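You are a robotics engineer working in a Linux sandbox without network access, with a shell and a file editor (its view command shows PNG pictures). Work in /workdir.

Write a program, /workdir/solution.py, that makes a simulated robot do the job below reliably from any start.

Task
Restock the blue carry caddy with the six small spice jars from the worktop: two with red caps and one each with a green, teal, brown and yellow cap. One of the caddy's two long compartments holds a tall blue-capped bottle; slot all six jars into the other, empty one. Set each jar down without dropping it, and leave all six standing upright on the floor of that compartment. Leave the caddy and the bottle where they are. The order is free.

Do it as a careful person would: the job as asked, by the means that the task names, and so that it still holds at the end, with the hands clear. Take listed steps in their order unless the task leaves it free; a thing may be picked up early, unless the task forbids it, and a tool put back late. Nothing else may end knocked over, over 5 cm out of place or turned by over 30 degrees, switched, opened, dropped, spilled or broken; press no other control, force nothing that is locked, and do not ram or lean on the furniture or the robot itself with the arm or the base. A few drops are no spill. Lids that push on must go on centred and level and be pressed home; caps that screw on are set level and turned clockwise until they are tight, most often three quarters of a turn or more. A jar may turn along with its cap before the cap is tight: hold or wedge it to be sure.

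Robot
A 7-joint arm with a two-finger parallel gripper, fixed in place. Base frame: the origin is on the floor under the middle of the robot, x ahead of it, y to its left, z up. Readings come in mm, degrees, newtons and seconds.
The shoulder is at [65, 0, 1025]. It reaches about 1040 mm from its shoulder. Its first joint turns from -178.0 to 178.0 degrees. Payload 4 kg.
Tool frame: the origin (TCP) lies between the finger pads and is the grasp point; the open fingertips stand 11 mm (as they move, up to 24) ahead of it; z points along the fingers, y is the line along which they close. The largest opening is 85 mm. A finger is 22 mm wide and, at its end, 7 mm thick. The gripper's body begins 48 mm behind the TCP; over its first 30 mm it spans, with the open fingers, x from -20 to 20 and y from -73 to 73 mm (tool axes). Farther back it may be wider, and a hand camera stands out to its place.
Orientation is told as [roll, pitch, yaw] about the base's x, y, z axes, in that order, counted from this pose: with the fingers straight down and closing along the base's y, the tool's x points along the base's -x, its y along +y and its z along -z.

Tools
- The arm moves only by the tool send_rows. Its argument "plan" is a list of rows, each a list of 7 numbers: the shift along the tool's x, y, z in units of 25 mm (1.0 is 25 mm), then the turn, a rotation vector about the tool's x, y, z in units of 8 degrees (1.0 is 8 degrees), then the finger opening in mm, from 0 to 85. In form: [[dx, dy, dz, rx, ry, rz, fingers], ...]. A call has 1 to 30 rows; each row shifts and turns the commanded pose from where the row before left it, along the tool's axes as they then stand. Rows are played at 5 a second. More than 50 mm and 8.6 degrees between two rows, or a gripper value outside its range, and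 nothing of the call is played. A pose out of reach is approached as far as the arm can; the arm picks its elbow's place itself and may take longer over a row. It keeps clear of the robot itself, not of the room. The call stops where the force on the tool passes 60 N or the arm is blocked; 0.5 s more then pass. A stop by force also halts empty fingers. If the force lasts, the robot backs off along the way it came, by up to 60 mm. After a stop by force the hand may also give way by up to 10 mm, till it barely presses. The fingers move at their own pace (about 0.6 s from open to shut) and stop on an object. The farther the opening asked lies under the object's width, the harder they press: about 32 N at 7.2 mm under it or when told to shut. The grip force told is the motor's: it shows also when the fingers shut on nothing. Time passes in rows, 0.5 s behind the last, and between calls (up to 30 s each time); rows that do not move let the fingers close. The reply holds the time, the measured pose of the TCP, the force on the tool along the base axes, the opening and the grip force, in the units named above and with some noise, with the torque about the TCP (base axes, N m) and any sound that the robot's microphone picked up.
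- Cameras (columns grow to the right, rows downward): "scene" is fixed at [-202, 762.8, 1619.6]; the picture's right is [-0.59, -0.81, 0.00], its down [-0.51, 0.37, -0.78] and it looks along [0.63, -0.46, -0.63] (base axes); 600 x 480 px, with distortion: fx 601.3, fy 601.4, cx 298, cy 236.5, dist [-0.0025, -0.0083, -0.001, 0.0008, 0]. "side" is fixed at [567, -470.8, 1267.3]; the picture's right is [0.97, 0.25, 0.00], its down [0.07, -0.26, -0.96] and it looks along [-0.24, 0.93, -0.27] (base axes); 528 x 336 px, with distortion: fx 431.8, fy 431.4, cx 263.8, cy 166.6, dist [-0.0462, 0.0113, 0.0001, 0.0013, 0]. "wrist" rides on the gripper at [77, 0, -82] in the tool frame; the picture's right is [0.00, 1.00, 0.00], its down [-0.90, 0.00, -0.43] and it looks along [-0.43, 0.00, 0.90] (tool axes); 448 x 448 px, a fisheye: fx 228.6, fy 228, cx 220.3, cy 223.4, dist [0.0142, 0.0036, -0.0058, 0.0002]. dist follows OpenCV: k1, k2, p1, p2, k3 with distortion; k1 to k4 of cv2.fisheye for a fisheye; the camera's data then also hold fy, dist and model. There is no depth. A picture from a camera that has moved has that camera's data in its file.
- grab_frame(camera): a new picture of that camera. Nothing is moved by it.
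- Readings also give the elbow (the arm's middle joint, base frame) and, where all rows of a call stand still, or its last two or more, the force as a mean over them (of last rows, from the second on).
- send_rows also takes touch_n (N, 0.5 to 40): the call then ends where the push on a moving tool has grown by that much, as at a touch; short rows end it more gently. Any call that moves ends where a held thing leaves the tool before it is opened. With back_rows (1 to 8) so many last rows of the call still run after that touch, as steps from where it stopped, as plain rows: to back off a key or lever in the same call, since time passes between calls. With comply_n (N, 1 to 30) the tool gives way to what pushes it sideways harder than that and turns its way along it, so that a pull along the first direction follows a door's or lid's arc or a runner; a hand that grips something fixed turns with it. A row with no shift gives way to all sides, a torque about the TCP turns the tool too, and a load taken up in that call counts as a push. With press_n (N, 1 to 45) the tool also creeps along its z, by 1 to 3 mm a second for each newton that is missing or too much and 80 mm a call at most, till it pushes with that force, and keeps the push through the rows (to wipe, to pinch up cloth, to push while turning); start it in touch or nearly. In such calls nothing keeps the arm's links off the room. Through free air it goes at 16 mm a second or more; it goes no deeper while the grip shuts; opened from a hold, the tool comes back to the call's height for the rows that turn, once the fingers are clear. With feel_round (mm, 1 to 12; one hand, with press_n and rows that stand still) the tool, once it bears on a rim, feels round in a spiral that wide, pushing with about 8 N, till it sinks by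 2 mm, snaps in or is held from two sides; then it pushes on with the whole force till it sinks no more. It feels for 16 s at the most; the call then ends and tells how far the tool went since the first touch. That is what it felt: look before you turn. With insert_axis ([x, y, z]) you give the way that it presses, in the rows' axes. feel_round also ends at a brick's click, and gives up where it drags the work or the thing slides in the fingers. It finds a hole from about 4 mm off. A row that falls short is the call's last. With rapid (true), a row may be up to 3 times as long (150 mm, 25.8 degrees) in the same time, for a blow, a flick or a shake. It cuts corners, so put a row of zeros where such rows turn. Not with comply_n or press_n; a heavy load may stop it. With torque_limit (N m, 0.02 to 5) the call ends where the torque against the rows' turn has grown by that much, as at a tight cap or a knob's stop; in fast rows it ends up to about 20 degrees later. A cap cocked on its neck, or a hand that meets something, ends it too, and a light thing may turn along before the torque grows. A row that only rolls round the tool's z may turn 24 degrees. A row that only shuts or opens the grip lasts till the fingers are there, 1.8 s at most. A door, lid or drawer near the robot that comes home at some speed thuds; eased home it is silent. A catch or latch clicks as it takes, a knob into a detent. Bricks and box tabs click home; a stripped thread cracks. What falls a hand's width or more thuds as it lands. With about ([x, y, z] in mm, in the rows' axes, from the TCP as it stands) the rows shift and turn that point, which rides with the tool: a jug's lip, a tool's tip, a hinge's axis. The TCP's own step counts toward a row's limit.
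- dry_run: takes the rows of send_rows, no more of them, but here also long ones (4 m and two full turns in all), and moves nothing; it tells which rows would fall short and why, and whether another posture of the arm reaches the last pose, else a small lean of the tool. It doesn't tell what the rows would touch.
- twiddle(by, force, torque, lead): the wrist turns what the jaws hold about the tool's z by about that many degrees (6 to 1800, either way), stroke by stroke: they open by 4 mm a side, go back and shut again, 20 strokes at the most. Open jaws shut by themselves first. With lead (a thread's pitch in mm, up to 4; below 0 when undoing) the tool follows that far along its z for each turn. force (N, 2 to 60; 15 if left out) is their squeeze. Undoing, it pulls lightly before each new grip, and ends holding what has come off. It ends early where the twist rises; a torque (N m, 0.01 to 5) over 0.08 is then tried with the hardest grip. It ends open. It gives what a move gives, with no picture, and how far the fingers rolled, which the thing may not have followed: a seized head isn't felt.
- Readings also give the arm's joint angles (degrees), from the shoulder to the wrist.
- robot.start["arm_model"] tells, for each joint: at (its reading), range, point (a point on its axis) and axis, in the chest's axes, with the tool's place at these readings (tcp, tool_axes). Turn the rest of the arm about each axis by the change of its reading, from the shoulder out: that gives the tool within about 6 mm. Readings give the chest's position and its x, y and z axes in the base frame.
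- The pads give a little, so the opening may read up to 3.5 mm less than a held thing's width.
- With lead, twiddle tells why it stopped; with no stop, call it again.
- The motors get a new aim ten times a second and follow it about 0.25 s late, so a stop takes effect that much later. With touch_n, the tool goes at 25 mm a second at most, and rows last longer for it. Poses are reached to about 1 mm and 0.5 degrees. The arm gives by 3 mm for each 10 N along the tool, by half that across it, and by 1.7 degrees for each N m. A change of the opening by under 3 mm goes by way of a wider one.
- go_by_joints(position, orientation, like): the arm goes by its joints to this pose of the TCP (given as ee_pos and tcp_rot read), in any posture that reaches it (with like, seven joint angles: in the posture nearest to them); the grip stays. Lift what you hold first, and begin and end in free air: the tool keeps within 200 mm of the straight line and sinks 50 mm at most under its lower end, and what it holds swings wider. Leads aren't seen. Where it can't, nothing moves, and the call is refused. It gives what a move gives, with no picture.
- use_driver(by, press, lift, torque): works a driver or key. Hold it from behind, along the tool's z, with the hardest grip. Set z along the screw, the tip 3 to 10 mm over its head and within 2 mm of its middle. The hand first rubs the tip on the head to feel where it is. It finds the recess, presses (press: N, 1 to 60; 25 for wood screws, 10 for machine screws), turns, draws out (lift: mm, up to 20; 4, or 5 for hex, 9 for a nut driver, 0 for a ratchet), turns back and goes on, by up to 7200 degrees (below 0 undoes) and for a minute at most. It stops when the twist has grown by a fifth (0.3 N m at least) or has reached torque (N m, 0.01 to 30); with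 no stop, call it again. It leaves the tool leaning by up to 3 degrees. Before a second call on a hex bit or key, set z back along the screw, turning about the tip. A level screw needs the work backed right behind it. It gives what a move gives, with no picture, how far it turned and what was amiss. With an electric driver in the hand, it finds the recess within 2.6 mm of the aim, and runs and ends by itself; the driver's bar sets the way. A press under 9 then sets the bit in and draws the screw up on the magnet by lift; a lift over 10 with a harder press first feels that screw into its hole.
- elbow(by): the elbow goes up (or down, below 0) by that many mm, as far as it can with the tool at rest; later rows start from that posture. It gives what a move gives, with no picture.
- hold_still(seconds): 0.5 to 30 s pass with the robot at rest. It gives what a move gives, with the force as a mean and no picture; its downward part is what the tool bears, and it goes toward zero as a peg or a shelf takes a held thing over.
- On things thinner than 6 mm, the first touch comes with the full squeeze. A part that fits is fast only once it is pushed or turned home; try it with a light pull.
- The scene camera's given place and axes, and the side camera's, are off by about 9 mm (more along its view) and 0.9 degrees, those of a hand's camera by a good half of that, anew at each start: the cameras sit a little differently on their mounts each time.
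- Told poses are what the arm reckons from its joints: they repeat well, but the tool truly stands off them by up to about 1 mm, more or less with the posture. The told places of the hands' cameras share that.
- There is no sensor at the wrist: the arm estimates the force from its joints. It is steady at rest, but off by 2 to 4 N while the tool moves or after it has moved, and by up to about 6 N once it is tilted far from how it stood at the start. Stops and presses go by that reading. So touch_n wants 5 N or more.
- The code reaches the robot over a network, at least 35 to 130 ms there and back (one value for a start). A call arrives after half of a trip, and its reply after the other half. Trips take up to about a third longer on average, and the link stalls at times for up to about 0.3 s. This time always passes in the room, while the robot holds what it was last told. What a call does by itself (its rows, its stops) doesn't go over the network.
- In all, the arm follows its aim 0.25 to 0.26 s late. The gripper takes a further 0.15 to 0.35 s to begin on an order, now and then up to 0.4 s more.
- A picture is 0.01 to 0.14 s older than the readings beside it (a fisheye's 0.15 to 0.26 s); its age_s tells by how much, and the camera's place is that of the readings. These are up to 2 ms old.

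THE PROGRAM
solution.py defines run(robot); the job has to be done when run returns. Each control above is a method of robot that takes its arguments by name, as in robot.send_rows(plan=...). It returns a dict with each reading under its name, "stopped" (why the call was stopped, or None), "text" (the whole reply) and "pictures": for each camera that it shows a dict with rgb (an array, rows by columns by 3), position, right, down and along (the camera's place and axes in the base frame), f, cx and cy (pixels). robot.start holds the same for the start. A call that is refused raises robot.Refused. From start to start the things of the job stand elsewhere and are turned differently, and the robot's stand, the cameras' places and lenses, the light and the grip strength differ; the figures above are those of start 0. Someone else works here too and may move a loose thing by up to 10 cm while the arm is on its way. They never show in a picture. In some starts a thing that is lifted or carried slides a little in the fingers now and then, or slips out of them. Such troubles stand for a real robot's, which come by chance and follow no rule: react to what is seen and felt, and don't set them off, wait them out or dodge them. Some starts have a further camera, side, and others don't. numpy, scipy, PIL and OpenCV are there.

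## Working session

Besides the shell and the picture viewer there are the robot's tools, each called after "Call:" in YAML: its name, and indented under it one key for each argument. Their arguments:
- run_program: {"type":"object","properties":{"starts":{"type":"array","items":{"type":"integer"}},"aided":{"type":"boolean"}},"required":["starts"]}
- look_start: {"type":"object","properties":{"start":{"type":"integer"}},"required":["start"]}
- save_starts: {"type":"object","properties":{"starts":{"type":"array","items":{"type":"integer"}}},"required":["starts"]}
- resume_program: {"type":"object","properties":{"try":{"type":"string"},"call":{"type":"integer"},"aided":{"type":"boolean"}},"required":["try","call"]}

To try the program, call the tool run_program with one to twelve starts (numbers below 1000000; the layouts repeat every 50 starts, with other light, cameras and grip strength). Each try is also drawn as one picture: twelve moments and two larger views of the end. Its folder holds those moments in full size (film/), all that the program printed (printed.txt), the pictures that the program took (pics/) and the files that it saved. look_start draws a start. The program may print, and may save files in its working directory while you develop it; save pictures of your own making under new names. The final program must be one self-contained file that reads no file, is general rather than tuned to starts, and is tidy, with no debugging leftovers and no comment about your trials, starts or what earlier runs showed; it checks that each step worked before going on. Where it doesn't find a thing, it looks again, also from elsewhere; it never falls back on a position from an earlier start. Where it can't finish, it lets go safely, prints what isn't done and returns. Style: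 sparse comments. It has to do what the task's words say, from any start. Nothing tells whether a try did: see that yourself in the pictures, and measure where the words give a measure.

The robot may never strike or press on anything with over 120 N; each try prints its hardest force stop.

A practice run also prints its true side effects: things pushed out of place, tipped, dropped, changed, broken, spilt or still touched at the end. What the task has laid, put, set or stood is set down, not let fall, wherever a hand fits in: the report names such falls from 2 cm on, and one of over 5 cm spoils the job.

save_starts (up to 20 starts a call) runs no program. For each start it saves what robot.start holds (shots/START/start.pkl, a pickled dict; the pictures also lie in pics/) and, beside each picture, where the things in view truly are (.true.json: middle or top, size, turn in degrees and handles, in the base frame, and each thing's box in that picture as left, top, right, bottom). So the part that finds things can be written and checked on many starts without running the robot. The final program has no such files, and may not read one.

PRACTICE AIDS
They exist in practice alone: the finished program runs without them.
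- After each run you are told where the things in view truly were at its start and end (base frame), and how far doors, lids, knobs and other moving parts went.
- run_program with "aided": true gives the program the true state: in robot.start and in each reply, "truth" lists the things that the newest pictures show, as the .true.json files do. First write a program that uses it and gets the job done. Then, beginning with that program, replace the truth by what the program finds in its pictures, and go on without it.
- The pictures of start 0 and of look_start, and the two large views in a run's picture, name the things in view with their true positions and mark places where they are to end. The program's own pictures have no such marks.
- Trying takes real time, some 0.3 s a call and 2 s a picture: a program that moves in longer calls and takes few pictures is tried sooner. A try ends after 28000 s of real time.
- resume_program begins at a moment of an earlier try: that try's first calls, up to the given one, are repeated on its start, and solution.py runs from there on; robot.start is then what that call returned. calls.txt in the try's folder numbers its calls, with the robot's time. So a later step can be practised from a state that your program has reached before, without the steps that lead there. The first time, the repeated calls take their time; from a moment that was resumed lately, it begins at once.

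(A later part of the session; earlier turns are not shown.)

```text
  touch True [-0.5 -0.6  0.2] [-2.7, 0.9, 1.2]
  in hand [-0.   0.   0.9] [-0.04  0.05  1.  ] 0.96 38.8
  stands True [-90.1  38.7 107. ]
green [ 348.4  338.2 1011.8] (-51, 77) 0
  in hand [0.4 0.4 0.6] [0.02 0.02 1.  ] 0.9 38.8
  in hand [0.1 0.1 1.1] [-0.03 -0.04  1.  ] 1.0 38.8
  in hand [ 0.  -0.1 -1.4] [-0.01  0.03  1.  ] 0.97 38.8
  caddy [-51.1  76.3   0. ] (-51, 77) 0.88 (np.float64(0.875), 72)
  touch True [-0.8  0.2 -0.2] [0.5, 0.5, 1.3]
  in hand [ 0.1  2.4 -0.3] [-0.    0.18  0.98] 0.59 38.8
  stands False [-51.  77. 107.]
red [ 361.2  183.1 1011.8] (-126, 76) 5
  in hand [ 0.2 -0.1  0.2] [ 0.04 -0.02  1.  ] 0.83 38.8
  in hand [ 0.3 -0.2 -0.1] [ 0.01 -0.    1.  ] 0.77 38.8
  in hand [-0.1 -0.   3.6] [-0.12 -0.04  0.99] 0.69 38.8
  caddy [-127.    75.6    0. ] (-126, 76) 0.88 (np.float64(0.8787878787878788), 66)
  touch True [-0.7 -0.8 -0. ] [-0.8, 0.8, 0.3]
  in hand [6.7 2.  2.1] [0.47 0.15 0.87] 0.65 38.8
  stands True [-129.2   75.9  107. ]

start 5: the program ran to its end; ended at 199 s after 107 calls; force stops 0; side effects: none; picture: runs/007_start5/film.png
truly, at the start (base frame, mm): spice jar middle [412.0, 273.0, 960.0], turned 165.0 degrees; caddy top [574.0, 275.0, 914.0], turned 45.0 degrees; spice jar middle [450.0, 359.0, 960.0], turned -109.0 degrees; spice jar middle [280.0, 622.0, 960.0], turned 129.0 degrees; spice jar middle [307.0, 498.0, 960.0], turned -10.0 degrees; spice jar middle [47.0, 556.0, 960.0], turned -88.0 degrees; spice jar middle [182.0, 563.0, 960.0], turned 85.0 degrees; lid middle [412.0, 273.0, 1004.0], turned 165.0 degrees; lid middle [450.0, 359.0, 1004.0], turned -109.0 degrees; lid middle [657.0, 192.0, 1141.0], turned -45.0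 degrees; carry caddy middle [615.0, 233.0, 1015.0], turned 45.0 degrees; vinegar bottle middle [657.0, 192.0, 1030.0], turned -45.0 degrees; lid middle [307.0, 498.0, 1004.0], turned -10.0 degrees; grind nut of the pepper mill middle [535.0, 465.0, 941.0], turned to 135.0 degrees (shut 0.0, open 270.0); head of the pepper mill middle [559.0, 488.0, 941.0], turned to -0.0 degrees (shut 0.0, open 360.0); lid middle [182.0, 563.0, 1004.0], turned 85.0 degrees
truly, at the end (base frame, mm): spice jar middle [412.0, 273.0, 960.0], turned 165.0 degrees; spice jar middle [524.0, 253.0, 964.0], turned -10.0 degrees; spice jar middle [665.0, 354.0, 964.0], turned 51.0 degrees; spice jar middle [527.0, 197.0, 964.0], turned -89.0 degrees; spice jar middle [588.0, 260.0, 964.0], turned 176.0 degrees; spice jar middle [619.0, 314.0, 964.0], turned 7.0 degrees; lid middle [412.0, 273.0, 1004.0], turned 165.0 degrees; lid middle [524.0, 253.0, 1008.0], turned -10.0 degrees; lid middle [527.0, 197.0, 1008.0], turned -89.0 degrees; lid middle [588.0, 260.0, 1008.0], turned 176.0 degrees; lid middle [619.0, 314.0, 1008.0], turned 7.0 degrees; lid middle [657.0, 192.0, 1141.0], turned -45.0 degrees; carry caddy middle [615.0, 233.0, 1015.0], turned 45.0 degrees; vinegar bottle middle [657.0, 192.0, 1030.0], turned -45.0 degrees; lid middle [665.0, 354.0, 1008.0], turned 51.0 degrees; grind nut of the pepper mill middle [535.0, 465.0, 941.0], turned to 135.0 degrees (shut 0.0, open 270.0)
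truly, parts that move: grind nut of the pepper mill turns from 0 (shut) to 270 (open) degrees: 135 at the start, 135 to 135 on the way, 135 at the end; head of the pepper mill turns from 0 (shut) to 360 (open) degrees: -0 at the start, -0 to -0 on the way, -0 at the end; base unit drawer slides from 0 (shut) to 475 (open) mm: 0 at the start, 0 to 0 on the way, 0 at the end
found 6 jars and the caddy at [615. 234. 909.]
teal [ 279.6  622.  1012.3] (121, 48) 30
  in hand [0.2 0.7 0.9] [-0. -0.  1.] 0.58 38.9
  in hand [0.7 1.9 2.5] [0.1  0.27 0.96] 0.58 38.9
  in hand [ 2.7 -0.3  6.9] [ 0.4  -0.05  0.92] 0.08 38.9
  caddy [120.6  47.4   0. ] (121, 48) 0.61 (np.float64(0.6142857142857143), 70)
  touch True [-1.  -0.1 -0.1] [2.8, 0.9, -0.3]
  in hand [ 1.1 -0.2  2.1] [ 0.28 -0.04  0.96] 0.77 38.9
  stands True [120.3  49.9 107. ]
red [ 182.3  562.5 1012.3] (60, 54) 25
  in hand [0.1 0.7 1.8] [0.01 0.05 1.  ] 0.81 38.9
  in hand [0.2 1.1 2.4] [0.01 0.06 1.  ] 0.78 38.9
  in hand [ 1.8 -0.   2.4] [0.28 0.   0.96] 1.0 38.9
  caddy [60.  53.3  0. ] (60, 54) 0.69 (np.float64(0.6867469879518072), 83)
  touch True [-0.5 -0.6  0.2] [-1.0, -0.4, 0.9]
  in hand [-0.1  0.   0.1] [ 0.09 -0.    1.  ] 0.86 38.9
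  stands True [ 58.5  55.  107. ]
yellow [  46.5  555.8 1012.3] (-1, 38) 35
  in hand [0.1 0.2 0.9] [0.03 0.05 1.  ] 0.73 38.4
  in hand [0.1 0.2 1.2] [0.04 0.07 1.  ] 0.54 38.4
  in hand [ 0.2 -0.1  2.6] [ 0.03 -0.02  1.  ] 0.52 38.4
  caddy [-1.3 37.6  0. ] (-1, 38) 0.81 (np.float64(0.8125), 80)
  touch True [-0.1  0.8  0. ] [-1.8, 0.0, -0.2]
  in hand [-0.6  0.4  0.1] [-0.  0.  1.] 0.62 38.4
  stands True [ -0.9  38.8 107. ]
brown [ 306.3  497.9 1012.3] (-88, 38) 35
  in hand [0.4 0.2 0.4] [0.06 0.04 1.  ] 0.88 38.9
  in hand [0.3 0.2 0.7] [0.04 0.03 1.  ] 0.93 38.9
  in hand [-0.1  0.1 -0. ] [-0.  0.  1.] 0.85 38.9
  caddy [-88.4  38.2   0. ] (-88, 38) 0.91 (np.float64(0.9146341463414634), 82)
  touch True [ 0.9 -1.   0. ] [-1.0, 1.4, -0.9]
  in hand [ 0.3 -0.3 -1.3] [ 0.14 -0.14  0.98] 0.82 38.9
  stands True [-88.3  36.8 107. ]
green [ 450.1  358.3 1012.3] (-51, 77) 0
  in hand [-0.9  0.   0.8] [-0.04  0.    1.  ] 0.97 38.9
  in hand [-0.4  0.   0.7] [-0.04 -0.    1.  ] 0.93 38.9
  in hand [ 0.  -0.4 -0.6] [-0.01  0.02  1.  ] 0.94 38.9
  caddy [-49.9  76.5   0. ] (-51, 77) 0.89 (np.float64(0.8857142857142857), 70)
  touch True [ 0.2  0.2 -0. ] [1.0, 3.6, 0.8]
  in hand [ 0.1 -1.  -1. ] [-0.01  0.05  1.  ] 0.74 38.9
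  stands False [-51.  77. 107.]
red [ 411.   272.9 1012.3] (-126, 76) 5
not done: the red jar is not in sight

start 6: the program ran to its end; ended at 221 s after 124 calls; force stops 0; side effects: none; picture: runs/007_start6/film.png
truly, at the start (base frame, mm): spice jar middle [329.0, 295.0, 960.0], turned -72.0 degrees; caddy top [538.0, 240.0, 914.0], turned 45.0 degrees; spice jar middle [372.0, 477.0, 960.0], turned -163.0 degrees; spice jar middle [295.0, 384.0, 960.0], turned -107.0 degrees; spice jar middle [228.0, 344.0, 960.0], turned -173.0 degrees; spice jar middle [225.0, 607.0, 960.0], turned -169.0 degrees; spice jar middle [162.0, 477.0, 960.0], turned 113.0 degrees; lid middle [621.0, 157.0, 1141.0], turned -45.0 degrees; lid middle [329.0, 295.0, 1004.0], turned -72.0 degrees; vinegar bottle middle [621.0, 157.0, 1030.0], turned -45.0 degrees; carry caddy middle [580.0, 198.0, 1015.0], turned 45.0 degrees; lid middle [228.0, 344.0, 1004.0], turned -173.0 degrees; lid middle [295.0, 384.0, 1004.0], turned -107.0 degrees; lid middle [372.0, 477.0, 1004.0], turned -163.0 degrees; grind nut of the pepper mill middle [500.0, 429.0, 941.0], turned to 135.0 degrees (shut 0.0, open 270.0)
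truly, at the end (base frame, mm): spice jar middle [489.0, 217.0, 964.0], turned -26.0 degrees; spice jar middle [584.0, 280.0, 964.0], turned 138.0 degrees; spice jar middle [491.0, 165.0, 964.0], turned 87.0 degrees; spice jar middle [437.0, 164.0, 964.0], turned 139.0 degrees; spice jar middle [632.0, 318.0, 964.0], turned 101.0 degrees; spice jar middle [551.0, 227.0, 964.0], turned 52.0 degrees; lid middle [621.0, 157.0, 1141.0], turned -45.0 degrees; lid middle [551.0, 227.0, 1008.0], turned 52.0 degrees; lid middle [491.0, 165.0, 1008.0], turned 87.0 degrees; lid middle [489.0, 217.0, 1008.0], turned -26.0 degrees; vinegar bottle middle [621.0, 157.0, 1030.0], turned -45.0 degrees; lid middle [584.0, 280.0, 1008.0], turned 138.0 degrees; lid middle [437.0, 164.0, 1008.0], turned 139.0 degrees; carry caddy middle [580.0, 198.0, 1015.0], turned 45.0 degrees; lid middle [632.0, 318.0, 1008.0], turned 101.0 degrees; grind nut of the pepper mill middle [500.0, 429.0, 941.0], turned to 135.0 degrees (shut 0.0, open 270.0)
truly, parts that move: grind nut of the pepper mill turns from 0 (shut) to 270 (open) degrees: 135 at the start, 135 to 135 on the way, 135 at the end; head of the pepper mill turns from 0 (shut) to 360 (open) degrees: -0 at the start, -0 to -0 on the way, -0 at the end; base unit drawer slides from 0 (shut) to 475 (open) mm: 0 at the start, 0 to 0 on the way, 0 at the end
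  606.5 1012. ] (121, 48) 25
  in hand [-0.2 -0.7  0.6] [-0.03 -0.11  0.99] 0.7 38.8
  in hand [-0.5 -1.9  0.7] [-0.05 -0.19  0.98] 0.7 38.8
  in hand [-0.9  0.3  0.6] [-0.1   0.03  1.  ] 0.97 38.8
  caddy [120.4  48.2   0. ] (121, 48) 0.82 (np.float64(0.8170731707317073), 82)
  touch True [ 0.1 -0.4 -0. ] [1.1, 0.5, 1.6]
  in hand [-7.4  2.1 -8. ] [-0.24  0.07  0.97] 0.91 38.8
  stands True [121.6  48.4 107. ]
green [ 372.8  477.4 1012. ] (60, 54) 25
  in hand [-1.2 -1.8 -2.2] [-0.08 -0.12  0.99] 0.84 38.8
  in hand [ 0.2  0.2 -0.1] [0. 0. 1.] 0.86 38.8
  in hand [-0.1  0.  -0.4] [-0.03  0.01  1.  ] 0.93 38.8
  caddy [59.6 53.8  0. ] (60, 54) 0.87 (np.float64(0.8705882352941177), 85)
  touch True [-0.2  0.3 -0.2] [0.6, -0.5, 0.7]
  in hand [ 0.9 -0.  -2. ] [ 0.55 -0.02  0.84] 0.46 38.8
  stands True [ 60.3  54.7 107. ]
red [ 163.4  477.5 1012. ] (-1, 38) 35
  in hand [ 0.1  0.  -0.4] [0.11 0.05 0.99] 0.59 38.8
  in hand [-0.1 -0.   0.4] [0.11 0.05 0.99] 0.7 38.8
  in hand [-0.2  0.1  0.4] [ 0.1  -0.07  0.99] 0.7 38.8
  caddy [-0.6 38.   0. ] (-1, 38) 0.89 (np.float64(0.891566265060241), 83)
  touch True [-0.   1.2  0.2] [0.0, 0.0, 0.4]
  in hand [-0.5  0.3 -2.4] [ 0.1  -0.08  0.99] 0.71 38.8
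  stands True [ -0.7  40.2 107. ]
teal [ 294.8  384.5 1012. ] (-88, 38) 35
  in hand [-0.3  0.4 -0.9] [-0.1   0.13  0.99] 0.59 38.8
  in hand [-0.4  0.5 -0.3] [-0.09  0.13  0.99] 0.74 38.8
  in hand [ 0. -0.  0.] [ 0.11 -0.09  0.99] 1.0 38.8
  caddy [-88.   38.1   0. ] (-88, 38) 0.88 (np.float64(0.875), 88)
  touch True [-0.2  0.8  0.2] [0.4, 1.0, 1.0]
  in hand [-0.2  0.2 -1.1] [ 0.08 -0.07  0.99] 0.74 38.8
  stands True [-86.9  39.1 107. ]
red [ 328.8  296.3 1012. ] (-51, 77) 0
  in hand [-0.4 -0.4 -2.9] [0.1  0.12 0.99] 0.68 38.8
  in hand [-0.9 -0.9 -3. ] [0.08 0.09 0.99] 0.71 38.8
  in hand [-0.1  1.8  4.1] [ 0.01 -0.16  0.99] 0.71 38.8
  caddy [-49.8  76.2   0. ] (-51, 77) 0.87 (np.float64(0.8653846153846154), 52)
  touch True [-0.1 -0.2  0.2] [-0.3, -0.1, 1.6]
  in hand [-0.2  2.1  4.6] [ 0.01 -0.15  0.99] 0.64 38.8
  stands False [-51.  77. 107.]
brown [ 229.2  344.4 1012. ] (-126, 76) 0
  in hand [0.2 0.5 2. ] [-0.03 -0.07  1.  ] 0.77 38.8
  in hand [-0.2 -0.4  0.5] [-0.02 -0.02  1.  ] 0.73 38.8
  in hand [-1.2 -0.3 -0.7] [0. 0. 1.] 0.87 38.8
  caddy [-128.2   76.     0. ] (-126, 76) 0.87 (np.float64(0.873015873015873), 63)
  touch True [-0.6  0.3  0.1] [-0.8, -0.6, 1.8]
  in hand [-0.9 -0.3 -1.2] [0.04 0.01 1.  ] 0.55 38.8
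  stands False [-126.   76.  107.]

start 7: the program ran to its end; ended at 216 s after 124 calls; force stops 0; side effects: none; picture: runs/007_start7/film.png
truly, at the start (base frame, mm): spice jar middle [384.0, 212.0, 960.0], turned -132.0 degrees; spice jar middle [577.0, 348.0, 960.0], turned -103.0 degrees; spice jar middle [433.0, 333.0, 960.0], turned 115.0 degrees; spice jar middle [537.0, 261.0, 960.0], turned -179.0 degrees; spice jar middle [295.0, 443.0, 960.0], turned 97.0 degrees; spice jar middle [221.0, 551.0, 960.0], turned 39.0 degrees; lid middle [384.0, 212.0, 1004.0], turned -132.0 degrees; lid middle [537.0, 261.0, 1004.0], turned -179.0 degrees; lid middle [433.0, 333.0, 1004.0], turned 115.0 degrees; lid middle [577.0, 348.0, 1004.0], turned -103.0 degrees; carry caddy middle [686.0, 163.0, 1015.0], turned 45.0 degrees; lid middle [727.0, 122.0, 1141.0], turned -45.0 degrees; vinegar bottle middle [727.0, 122.0, 1030.0], turned -45.0 degrees; lid middle [295.0, 443.0, 1004.0], turned 97.0 degrees; grind nut of the pepper mill middle [606.0, 394.0, 941.0], turned to 135.0 degrees (shut 0.0, open 270.0); head of the pepper mill middle [629.0, 418.0, 941.0], turned to -0.0 degrees (shut 0.0, open 360.0)
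truly, at the end (base frame, mm): spice jar middle [543.0, 128.0, 964.0], turned -30.0 degrees; spice jar middle [738.0, 282.0, 964.0], turned -144.0 degrees; spice jar middle [596.0, 182.0, 964.0], turned 47.0 degrees; spice jar middle [659.0, 189.0, 964.0], turned -175.0 degrees; spice jar middle [596.0, 128.0, 964.0], turned 41.0 degrees; spice jar middle [690.0, 243.0, 964.0], turned -36.0 degrees; lid middle [727.0, 122.0, 1141.0], turned -45.0 degrees; lid middle [659.0, 189.0, 1008.0], turned -175.0 degrees; lid middle [596.0, 128.0, 1008.0], turned 41.0 degrees; lid middle [596.0, 182.0, 1008.0], turned 47.0 degrees; vinegar bottle middle [727.0, 122.0, 1030.0], turned -45.0 degrees; lid middle [690.0, 243.0, 1008.0], turned -36.0 degrees; lid middle [543.0, 128.0, 1008.0], turned -30.0 degrees; carry caddy middle [686.0, 163.0, 1015.0], turned 45.0 degrees; lid middle [738.0, 282.0, 1008.0], turned -144.0 degrees; grind nut of the pepper mill middle [606.0, 394.0, 941.0], turned to 135.0 degrees (shut 0.0, open 270.0)
truly, parts that move: grind nut of the pepper mill turns from 0 (shut) to 270 (open) degrees: 135 at the start, 135 to 135 on the way, 135 at the end; head of the pepper mill turns from 0 (shut) to 360 (open) degrees: -0 at the start, -0 to -0 on the way, -0 at the end; base unit drawer slides from 0 (shut) to 475 (open) mm: 0 at the start, 0 to 0 on the way, 0 at the end
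  348.5 1013. ] (121, 48) 35
  in hand [ 0.5  0.3 -0.9] [0.08 0.06 0.99] 0.67 38.9
  in hand [ 0.2  0.2 -0.5] [0.1  0.06 0.99] 0.82 38.9
  in hand [ 0.5 -0.1  1.2] [ 0.05 -0.01  1.  ] 0.74 38.9
  caddy [120.6  48.1   0. ] (121, 48) 0.91 (np.float64(0.9066666666666666), 75)
  touch True [-0.  -1.1  0.1] [1.5, -0.3, -0.8]
  in hand [-0.1  0.   0.1] [-0.05  0.    1.  ] 0.96 38.9
  stands True [121.4  47.6 107. ]
red [ 220.6  550.5 1013. ] (60, 54) 25
  in hand [0.1 0.2 0.5] [-0.   -0.01  1.  ] 0.9 38.9
  in hand [0.2 0.5 0.8] [-0. -0.  1.] 0.9 38.9
  in hand [-1.3  0.   0.4] [-0.13  0.01  0.99] 0.77 38.9
  caddy [60.1 53.8  0. ] (60, 54) 0.87 (np.float64(0.8705882352941177), 85)
  touch True [-0.  -0.1 -0.3] [1.8, 0.2, -0.7]
  in hand [-6.6  0.2 -8.3] [-0.2   0.01  0.98] 0.88 38.9
  stands True [ 59.4  53.8 107. ]
brown [ 535.3  261.9 1013. ] (-1, 38) 35
  in hand [ 0.2 -0.2 -0.8] [ 0.07 -0.05  1.  ] 0.89 38.9
  in hand [ 0.4 -0.3 -0.3] [ 0.09 -0.07  0.99] 0.96 38.9
  in hand [ 0.1 -0.1 -1.5] [ 0.1  -0.07  0.99] 0.96 38.9
  caddy [-1.4 38.2  0. ] (-1, 38) 0.93 (np.float64(0.926829268292683), 82)
  touch True [ 0.5 -0.4 -0.1] [1.0, 0.5, -0.5]
  in hand [-0.4  0.3 -2. ] [-0.01  0.    1.  ] 0.96 38.9
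  stands True [ -0.5  37.3 107. ]
yellow [ 294.9  443.  1013. ] (-88, 38) 35
  in hand [0.6 0.1 0.3] [0.22 0.03 0.98] 1.0 38.9
  in hand [0.1 0.  1. ] [-0.04 -0.    1.  ] 1.0 38.9
  in hand [ 0.  -0.   0.5] [ 0.05 -0.04  1.  ] 1.0 38.9
  caddy [-87.9  38.5   0. ] (-88, 38) 0.92 (np.float64(0.9166666666666666), 84)
  touch True [-0.1 -0.3  0.1] [-0.1, 0.7, -0.8]
  in hand [-0.   0.   0.6] [-0.03  0.03  1.  ] 1.0 38.9
  stands True [-88.6  38.7 107. ]
teal [ 432.2  333.3 1013. ] (-51, 77) 20
  in hand [3.9 0.8 1.6] [0.37 0.08 0.93] 0.8 38.5
  in hand [4.3 0.9 2.1] [0.37 0.08 0.93] 0.84 38.5
  in hand [-0.2  0.3 -1.1] [-0.   -0.01  1.  ] 0.89 38.5
  caddy [-51.4  77.    0. ] (-51, 77) 0.86 (np.float64(0.8602150537634409), 93)
  touch True [0.2 0.5 0.1] [0.2, 1.6, 1.0]
  in hand [ -5.    7.5 -10.3] [-0.14  0.2   0.97] 0.91 38.5
  stands True [-50.9  77.4 107. ]
red [ 383.   212.5 1013. ] (-126, 76) 5
  in hand [-0.   0.7 -0.7] [ 0. -0.  1.] 0.93 38.9
  in hand [-0.1  1.  -0.7] [-0.  0.  1.] 0.97 38.9
  in hand [0.1 0.  0.1] [0.04 0.01 1.  ] 1.0 38.9
  caddy [-126.7   75.9    0. ] (-126, 76) 0.88 (np.float64(0.8840579710144928), 69)
  touch True [0.2 0.3 0.1] [0.5, 1.0, 0.5]
  in hand [-10.4  -2.8  -6.6] [-0.13 -0.03  0.99] 0.55 38.9
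  stands True [-126.1   77.1  107. ]
```

```bash
cd /workdir; for s in 0 1 2 3 4 5 6 7; do echo == $s; grep -v "in hand" runs/007_start$s/printed.txt | grep -v "force on the tool changed" | cut -c1-220; done
```

```text
== 0
found 6 jars and the caddy at [687. 233. 910.]
red [ 281.   668.8 1012.8] (121, 48) 40
  caddy [120.6  46.9   0. ] (121, 48) 0.66 (np.float64(0.6615384615384615), 65)
  touch True [-1.  -0.3  0.4] [2.2, 2.0, 1.0]
  stands True [120.8  48.3 107. ]
teal [ 408.7  523.9 1012.8] (60, 54) 30
  caddy [59.6 53.4  0. ] (60, 54) 0.86 (np.float64(0.8554216867469879), 83)
  touch True [-0.5  0.3  0. ] [0.8, 0.7, -0.5]
  stands True [ 60.   53.8 107. ]
red [ 471.3  473.1 1012.8] (-1, 38) 35
  caddy [-0.6 36.7  0. ] (-1, 38) 0.64 (np.float64(0.6385542168674698), 83)
  touch True [1.  0.4 0.7] [2.7, 1.0, 1.1]
  stands True [ -1.   36.8 107. ]
green [ 476.9  393.  1012.8] (-88, 38) 35
  caddy [-89.3  37.6   0. ] (-88, 38) 0.59 (np.float64(0.5930232558139535), 86)
  touch True [-0.1  0.2 -0. ] [2.1, 2.0, 1.5]
  stands True [-88.6  38.3 107. ]
brown [ 297.8  501.6 1012.8] (-51, 77) 20
  caddy [-52.9  76.5   0. ] (-51, 77) 0.59 (np.float64(0.5894736842105263), 95)
  touch True [-0.1  0.6  0.4] [2.5, 1.2, 1.4]
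  stands True [-51.   77.9 107. ]
yellow [ 348.5  427.4 1012.8] (-126, 76) 5
  caddy [-127.9   76.3    0. ] (-126, 76) 0.77 (np.float64(0.7727272727272727), 66)
  touch True [0.2 1.2 0.1] [0.3, 1.5, 1.4]
  stands False [-126.   76.  107.]
== 1
found 6 jars and the caddy at [687. 163. 909.]
green [ 573.6  360.9 1012. ] (121, 48) 35
  caddy [120.2  47.6   0. ] (121, 48) 0.61 (np.float64(0.6111111111111112), 72)
  touch True [-0.2  1.4 -0.1] [-0.7, -2.4, 1.0]
  stands True [122.2  48.5 107. ]
red [ 313.5  539.7 1012. ] (60, 54) 25
  caddy [59.2 54.5  0. ] (60, 54) 0.74 (np.float64(0.7411764705882353), 85)
  touch True [-0.4  0.3  0.1] [-0.1, -1.2, 0.4]
  stands True [ 59.8  54.7 107. ]
yellow [ 211.5  509.9 1012. ] (-1, 38) 35
  caddy [-0.7 37.5  0. ] (-1, 38) 0.73 (np.float64(0.7349397590361446), 83)
  touch True [0.9 0.3 0.1] [-1.6, -2.3, 1.4]
  stands True [  0.5  37.1 107. ]
teal [ 250.1  431.6 1012. ] (-88, 38) 35
  caddy [-88.5  38.1   0. ] (-88, 38) 0.85 (np.float64(0.8470588235294118), 85)
  touch True [-0.6  0.7  0.4] [-0.7, -3.9, 0.8]
  stands True [-88.3  39.9 107. ]
brown [ 411.   306.3 1012. ] (-51, 77) 20
  caddy [-52.5  76.4   0. ] (-51, 77) 0.66 (np.float64(0.6559139784946236), 93)
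  touch True [0.8 0.  0.1] [-0.8, -2.0, 1.0]
  stands True [-50.3  75.2 107. ]
red [ 421.7  208.6 1012. ] (-126, 76) 5
not done: the red jar is not in sight
== 2
found 6 jars and the caddy at [ 551. -270.  909.]
red [ 604.7  418.1 1011.9] (121, 48) 25
  caddy [119.8  48.3   0. ] (121, 48) 0.77 (np.float64(0.7733333333333333), 75)
  touch True [-0.3 -0.1 -0.9] [-1.3, -0.7, -1.6]
  stands True [121.1  47.1 107. ]
teal [ 592.8  332.9 1011.9] (60, 54) 25
  caddy [59.4 53.2  0. ] (60, 54) 0.67 (np.float64(0.6746987951807228), 83)
  touch True [-0.3 -0.2  0.2] [0.2, -0.9, -2.0]
  stands True [ 59.7  54.4 107. ]
yellow [ 434.   327.  1011.9] (-1, 38) 35
  caddy [-0.7 37.6  0. ] (-1, 38) 0.68 (np.float64(0.6790123456790124), 81)
  touch True [ 0.6 -0.4 -0.2] [1.0, 0.6, -0.4]
  stands True [-1.00e-01  3.71e+01  1.07e+02]
green [ 547.1  -48.  1011.9] (-88, 38) 35
  caddy [-86.3  37.2   0. ] (-88, 38) 0.67 (np.float64(0.6746987951807228), 83)
  touch True [ 0.8 -0.1  0.2] [-1.6, 1.3, -1.7]
  stands True [-87.3  38.2 107. ]
red [ 462.2  -16.  1011.9] (-51, 77) 0
  caddy [-50.3  76.7   0. ] (-51, 77) 0.71 (np.float64(0.7058823529411765), 68)
  touch True [-0.4  0.2  0. ] [-0.8, 1.1, -1.3]
  stands False [-51.  77. 107.]
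brown [ 376.2  152.2 1011.9] (-126, 76) 5
  caddy [-128.3   76.9    0. ] (-126, 76) 0.65 (np.float64(0.6461538461538462), 65)
  touch True [ 0.7 -0.4  0.1] [1.0, 1.4, 1.2]
  stands False [-126.   76.  107.]
== 3
found 6 jars and the caddy at [616. 234. 908.]
teal [ 188.1  612.3 1011.4] (121, 48) 30
  caddy [120.2  47.5   0. ] (121, 48) 0.61 (np.float64(0.6103896103896104), 77)
  touch True [0.5 0.7 0.3] [1.4, 1.4, 3.0]
  stands True [122.5  49.3 107. ]
red [ 423.5  499.7 1011.4] (60, 54) 25
  caddy [59.5 53.3  0. ] (60, 54) 0.84 (np.float64(0.8352941176470589), 85)
  touch True [ 0.6  0.  -0.2] [0.3, 0.1, 2.8]
  stands True [ 60.6  53.8 107. ]
yellow [  89.1  527.6 1011.4] (-1, 38) 35
  caddy [-1.  37.7  0. ] (-1, 38) 0.67 (np.float64(0.6666666666666666), 84)
  touch True [0.4 0.2 0. ] [1.9, 1.0, 4.2]
  stands True [ -0.4  37.9 107. ]
green [ 455.5  336.4 1011.4] (-88, 38) 35
  caddy [-89.   37.3   0. ] (-88, 38) 0.59 (np.float64(0.5930232558139535), 86)
  touch True [0.4 0.3 0.1] [1.5, -0.3, 3.6]
  stands True [-87.7  37.9 107. ]
brown [ 321.4  430.6 1011.4] (-51, 77) 0
  caddy [-49.7  76.5   0. ] (-51, 77) 0.9 (np.float64(0.8958333333333334), 48)
  touch True [-0.6 -0.4  0. ] [0.3, -0.7, 2.0]
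  stands False [-51.  77. 107.]
red [ 382.   378.6 1011.4] (-126, 76) 5
  caddy [-128.1   76.7    0. ] (-126, 76) 0.66 (np.float64(0.6615384615384615), 65)
  touch True [ 0.  -0.3  0. ] [0.7, -0.8, 0.4]
  stands False [-126.   76.  107.]
== 4
found 6 jars and the caddy at [615. 162. 909.]
yellow [ 155.8  538.4 1011.8] (121, 48) 25
  caddy [120.4  47.8   0. ] (121, 48) 0.65 (np.float64(0.6538461538461539), 78)
  touch True [0.3 0.6 0.1] [-1.4, 0.5, 0.3]
  stands True [121.   49.1 107. ]
brown [ 277.5  482.2 1011.8] (60, 54) 25
  caddy [59.8 54.1  0. ] (60, 54) 0.9 (np.float64(0.9036144578313253), 83)
  touch True [-0.2 -0.   0.4] [-0.6, 0.3, 1.3]
  stands True [ 61.   54.5 107. ]
teal [ 412.7  277.8 1011.8] (-1, 38) 35
  caddy [-0.  36.4  0. ] (-1, 38) 0.69 (np.float64(0.691358024691358), 81)
  touch True [-0.2 -0.2 -0.1] [-2.6, 0.5, 1.2]
  stands True [ -1.4  38.1 107. ]
red [ 191.8  425.  1011.8] (-88, 38) 35
  caddy [-88.   36.9   0. ] (-88, 38) 0.84 (np.float64(0.8352941176470589), 85)
  touch True [-0.5 -0.6  0.2] [-2.7, 0.9, 1.2]
  stands True [-90.1  38.7 107. ]
green [ 348.4  338.2 1011.8] (-51, 77) 0
  caddy [-51.1  76.3   0. ] (-51, 77) 0.88 (np.float64(0.875), 72)
  touch True [-0.8  0.2 -0.2] [0.5, 0.5, 1.3]
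  stands False [-51.  77. 107.]
red [ 361.2  183.1 1011.8] (-126, 76) 5
  caddy [-127.    75.6    0. ] (-126, 76) 0.88 (np.float64(0.8787878787878788), 66)
  touch True [-0.7 -0.8 -0. ] [-0.8, 0.8, 0.3]
  stands True [-129.2   75.9  107. ]
== 5
found 6 jars and the caddy at [615. 234. 909.]
teal [ 279.6  622.  1012.3] (121, 48) 30
  caddy [120.6  47.4   0. ] (121, 48) 0.61 (np.float64(0.6142857142857143), 70)
  touch True [-1.  -0.1 -0.1] [2.8, 0.9, -0.3]
  stands True [120.3  49.9 107. ]
red [ 182.3  562.5 1012.3] (60, 54) 25
  caddy [60.  53.3  0. ] (60, 54) 0.69 (np.float64(0.6867469879518072), 83)
  touch True [-0.5 -0.6  0.2] [-1.0, -0.4, 0.9]
  stands True [ 58.5  55.  107. ]
yellow [  46.5  555.8 1012.3] (-1, 38) 35
  caddy [-1.3 37.6  0. ] (-1, 38) 0.81 (np.float64(0.8125), 80)
  touch True [-0.1  0.8  0. ] [-1.8, 0.0, -0.2]
  stands True [ -0.9  38.8 107. ]
brown [ 306.3  497.9 1012.3] (-88, 38) 35
  caddy [-88.4  38.2   0. ] (-88, 38) 0.91 (np.float64(0.9146341463414634), 82)
  touch True [ 0.9 -1.   0. ] [-1.0, 1.4, -0.9]
  stands True [-88.3  36.8 107. ]
green [ 450.1  358.3 1012.3] (-51, 77) 0
  caddy [-49.9  76.5   0. ] (-51, 77) 0.89 (np.float64(0.8857142857142857), 70)
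  touch True [ 0.2  0.2 -0. ] [1.0, 3.6, 0.8]
  stands False [-51.  77. 107.]
red [ 411.   272.9 1012.3] (-126, 76) 5
not done: the red jar is not in sight
== 6
found 6 jars and the caddy at [580. 198. 909.]
yellow [ 225.3  606.5 1012. ] (121, 48) 25
  caddy [120.4  48.2   0. ] (121, 48) 0.82 (np.float64(0.8170731707317073), 82)
  touch True [ 0.1 -0.4 -0. ] [1.1, 0.5, 1.6]
  stands True [121.6  48.4 107. ]
green [ 372.8  477.4 1012. ] (60, 54) 25
  caddy [59.6 53.8  0. ] (60, 54) 0.87 (np.float64(0.8705882352941177), 85)
  touch True [-0.2  0.3 -0.2] [0.6, -0.5, 0.7]
  stands True [ 60.3  54.7 107. ]
red [ 163.4  477.5 1012. ] (-1, 38) 35
  caddy [-0.6 38.   0. ] (-1, 38) 0.89 (np.float64(0.891566265060241), 83)
  touch True [-0.   1.2  0.2] [0.0, 0.0, 0.4]
  stands True [ -0.7  40.2 107. ]
teal [ 294.8  384.5 1012. ] (-88, 38) 35
  caddy [-88.   38.1   0. ] (-88, 38) 0.88 (np.float64(0.875), 88)
  touch True [-0.2  0.8  0.2] [0.4, 1.0, 1.0]
  stands True [-86.9  39.1 107. ]
red [ 328.8  296.3 1012. ] (-51, 77) 0
  caddy [-49.8  76.2   0. ] (-51, 77) 0.87 (np.float64(0.8653846153846154), 52)
  touch True [-0.1 -0.2  0.2] [-0.3, -0.1, 1.6]
  stands False [-51.  77. 107.]
brown [ 229.2  344.4 1012. ] (-126, 76) 0
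  caddy [-128.2   76.     0. ] (-126, 76) 0.87 (np.float64(0.873015873015873), 63)
  touch True [-0.6  0.3  0.1] [-0.8, -0.6, 1.8]
  stands False [-126.   76.  107.]
== 7
found 6 jars and the caddy at [685. 163. 910.]
green [ 575.9  348.5 1013. ] (121, 48) 35
  caddy [120.6  48.1   0. ] (121, 48) 0.91 (np.float64(0.9066666666666666), 75)
  touch True [-0.  -1.1  0.1] [1.5, -0.3, -0.8]
  stands True [121.4  47.6 107. ]
red [ 220.6  550.5 1013. ] (60, 54) 25
  caddy [60.1 53.8  0. ] (60, 54) 0.87 (np.float64(0.8705882352941177), 85)
  touch True [-0.  -0.1 -0.3] [1.8, 0.2, -0.7]
  stands True [ 59.4  53.8 107. ]
brown [ 535.3  261.9 1013. ] (-1, 38) 35
  caddy [-1.4 38.2  0. ] (-1, 38) 0.93 (np.float64(0.926829268292683), 82)
  touch True [ 0.5 -0.4 -0.1] [1.0, 0.5, -0.5]
  stands True [ -0.5  37.3 107. ]
yellow [ 294.9  443.  1013. ] (-88, 38) 35
  caddy [-87.9  38.5   0. ] (-88, 38) 0.92 (np.float64(0.9166666666666666), 84)
  touch True [-0.1 -0.3  0.1] [-0.1, 0.7, -0.8]
  stands True [-88.6  38.7 107. ]
teal [ 432.2  333.3 1013. ] (-51, 77) 20
  caddy [-51.4  77.    0. ] (-51, 77) 0.86 (np.float64(0.8602150537634409), 93)
  touch True [0.2 0.5 0.1] [0.2, 1.6, 1.0]
  stands True [-50.9  77.4 107. ]
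red [ 383.   212.5 1013. ] (-126, 76) 5
  caddy [-126.7   75.9    0. ] (-126, 76) 0.88 (np.float64(0.8840579710144928), 69)
  touch True [0.2 0.3 0.1] [0.5, 1.0, 0.5]
  stands True [-126.1   77.1  107. ]
```

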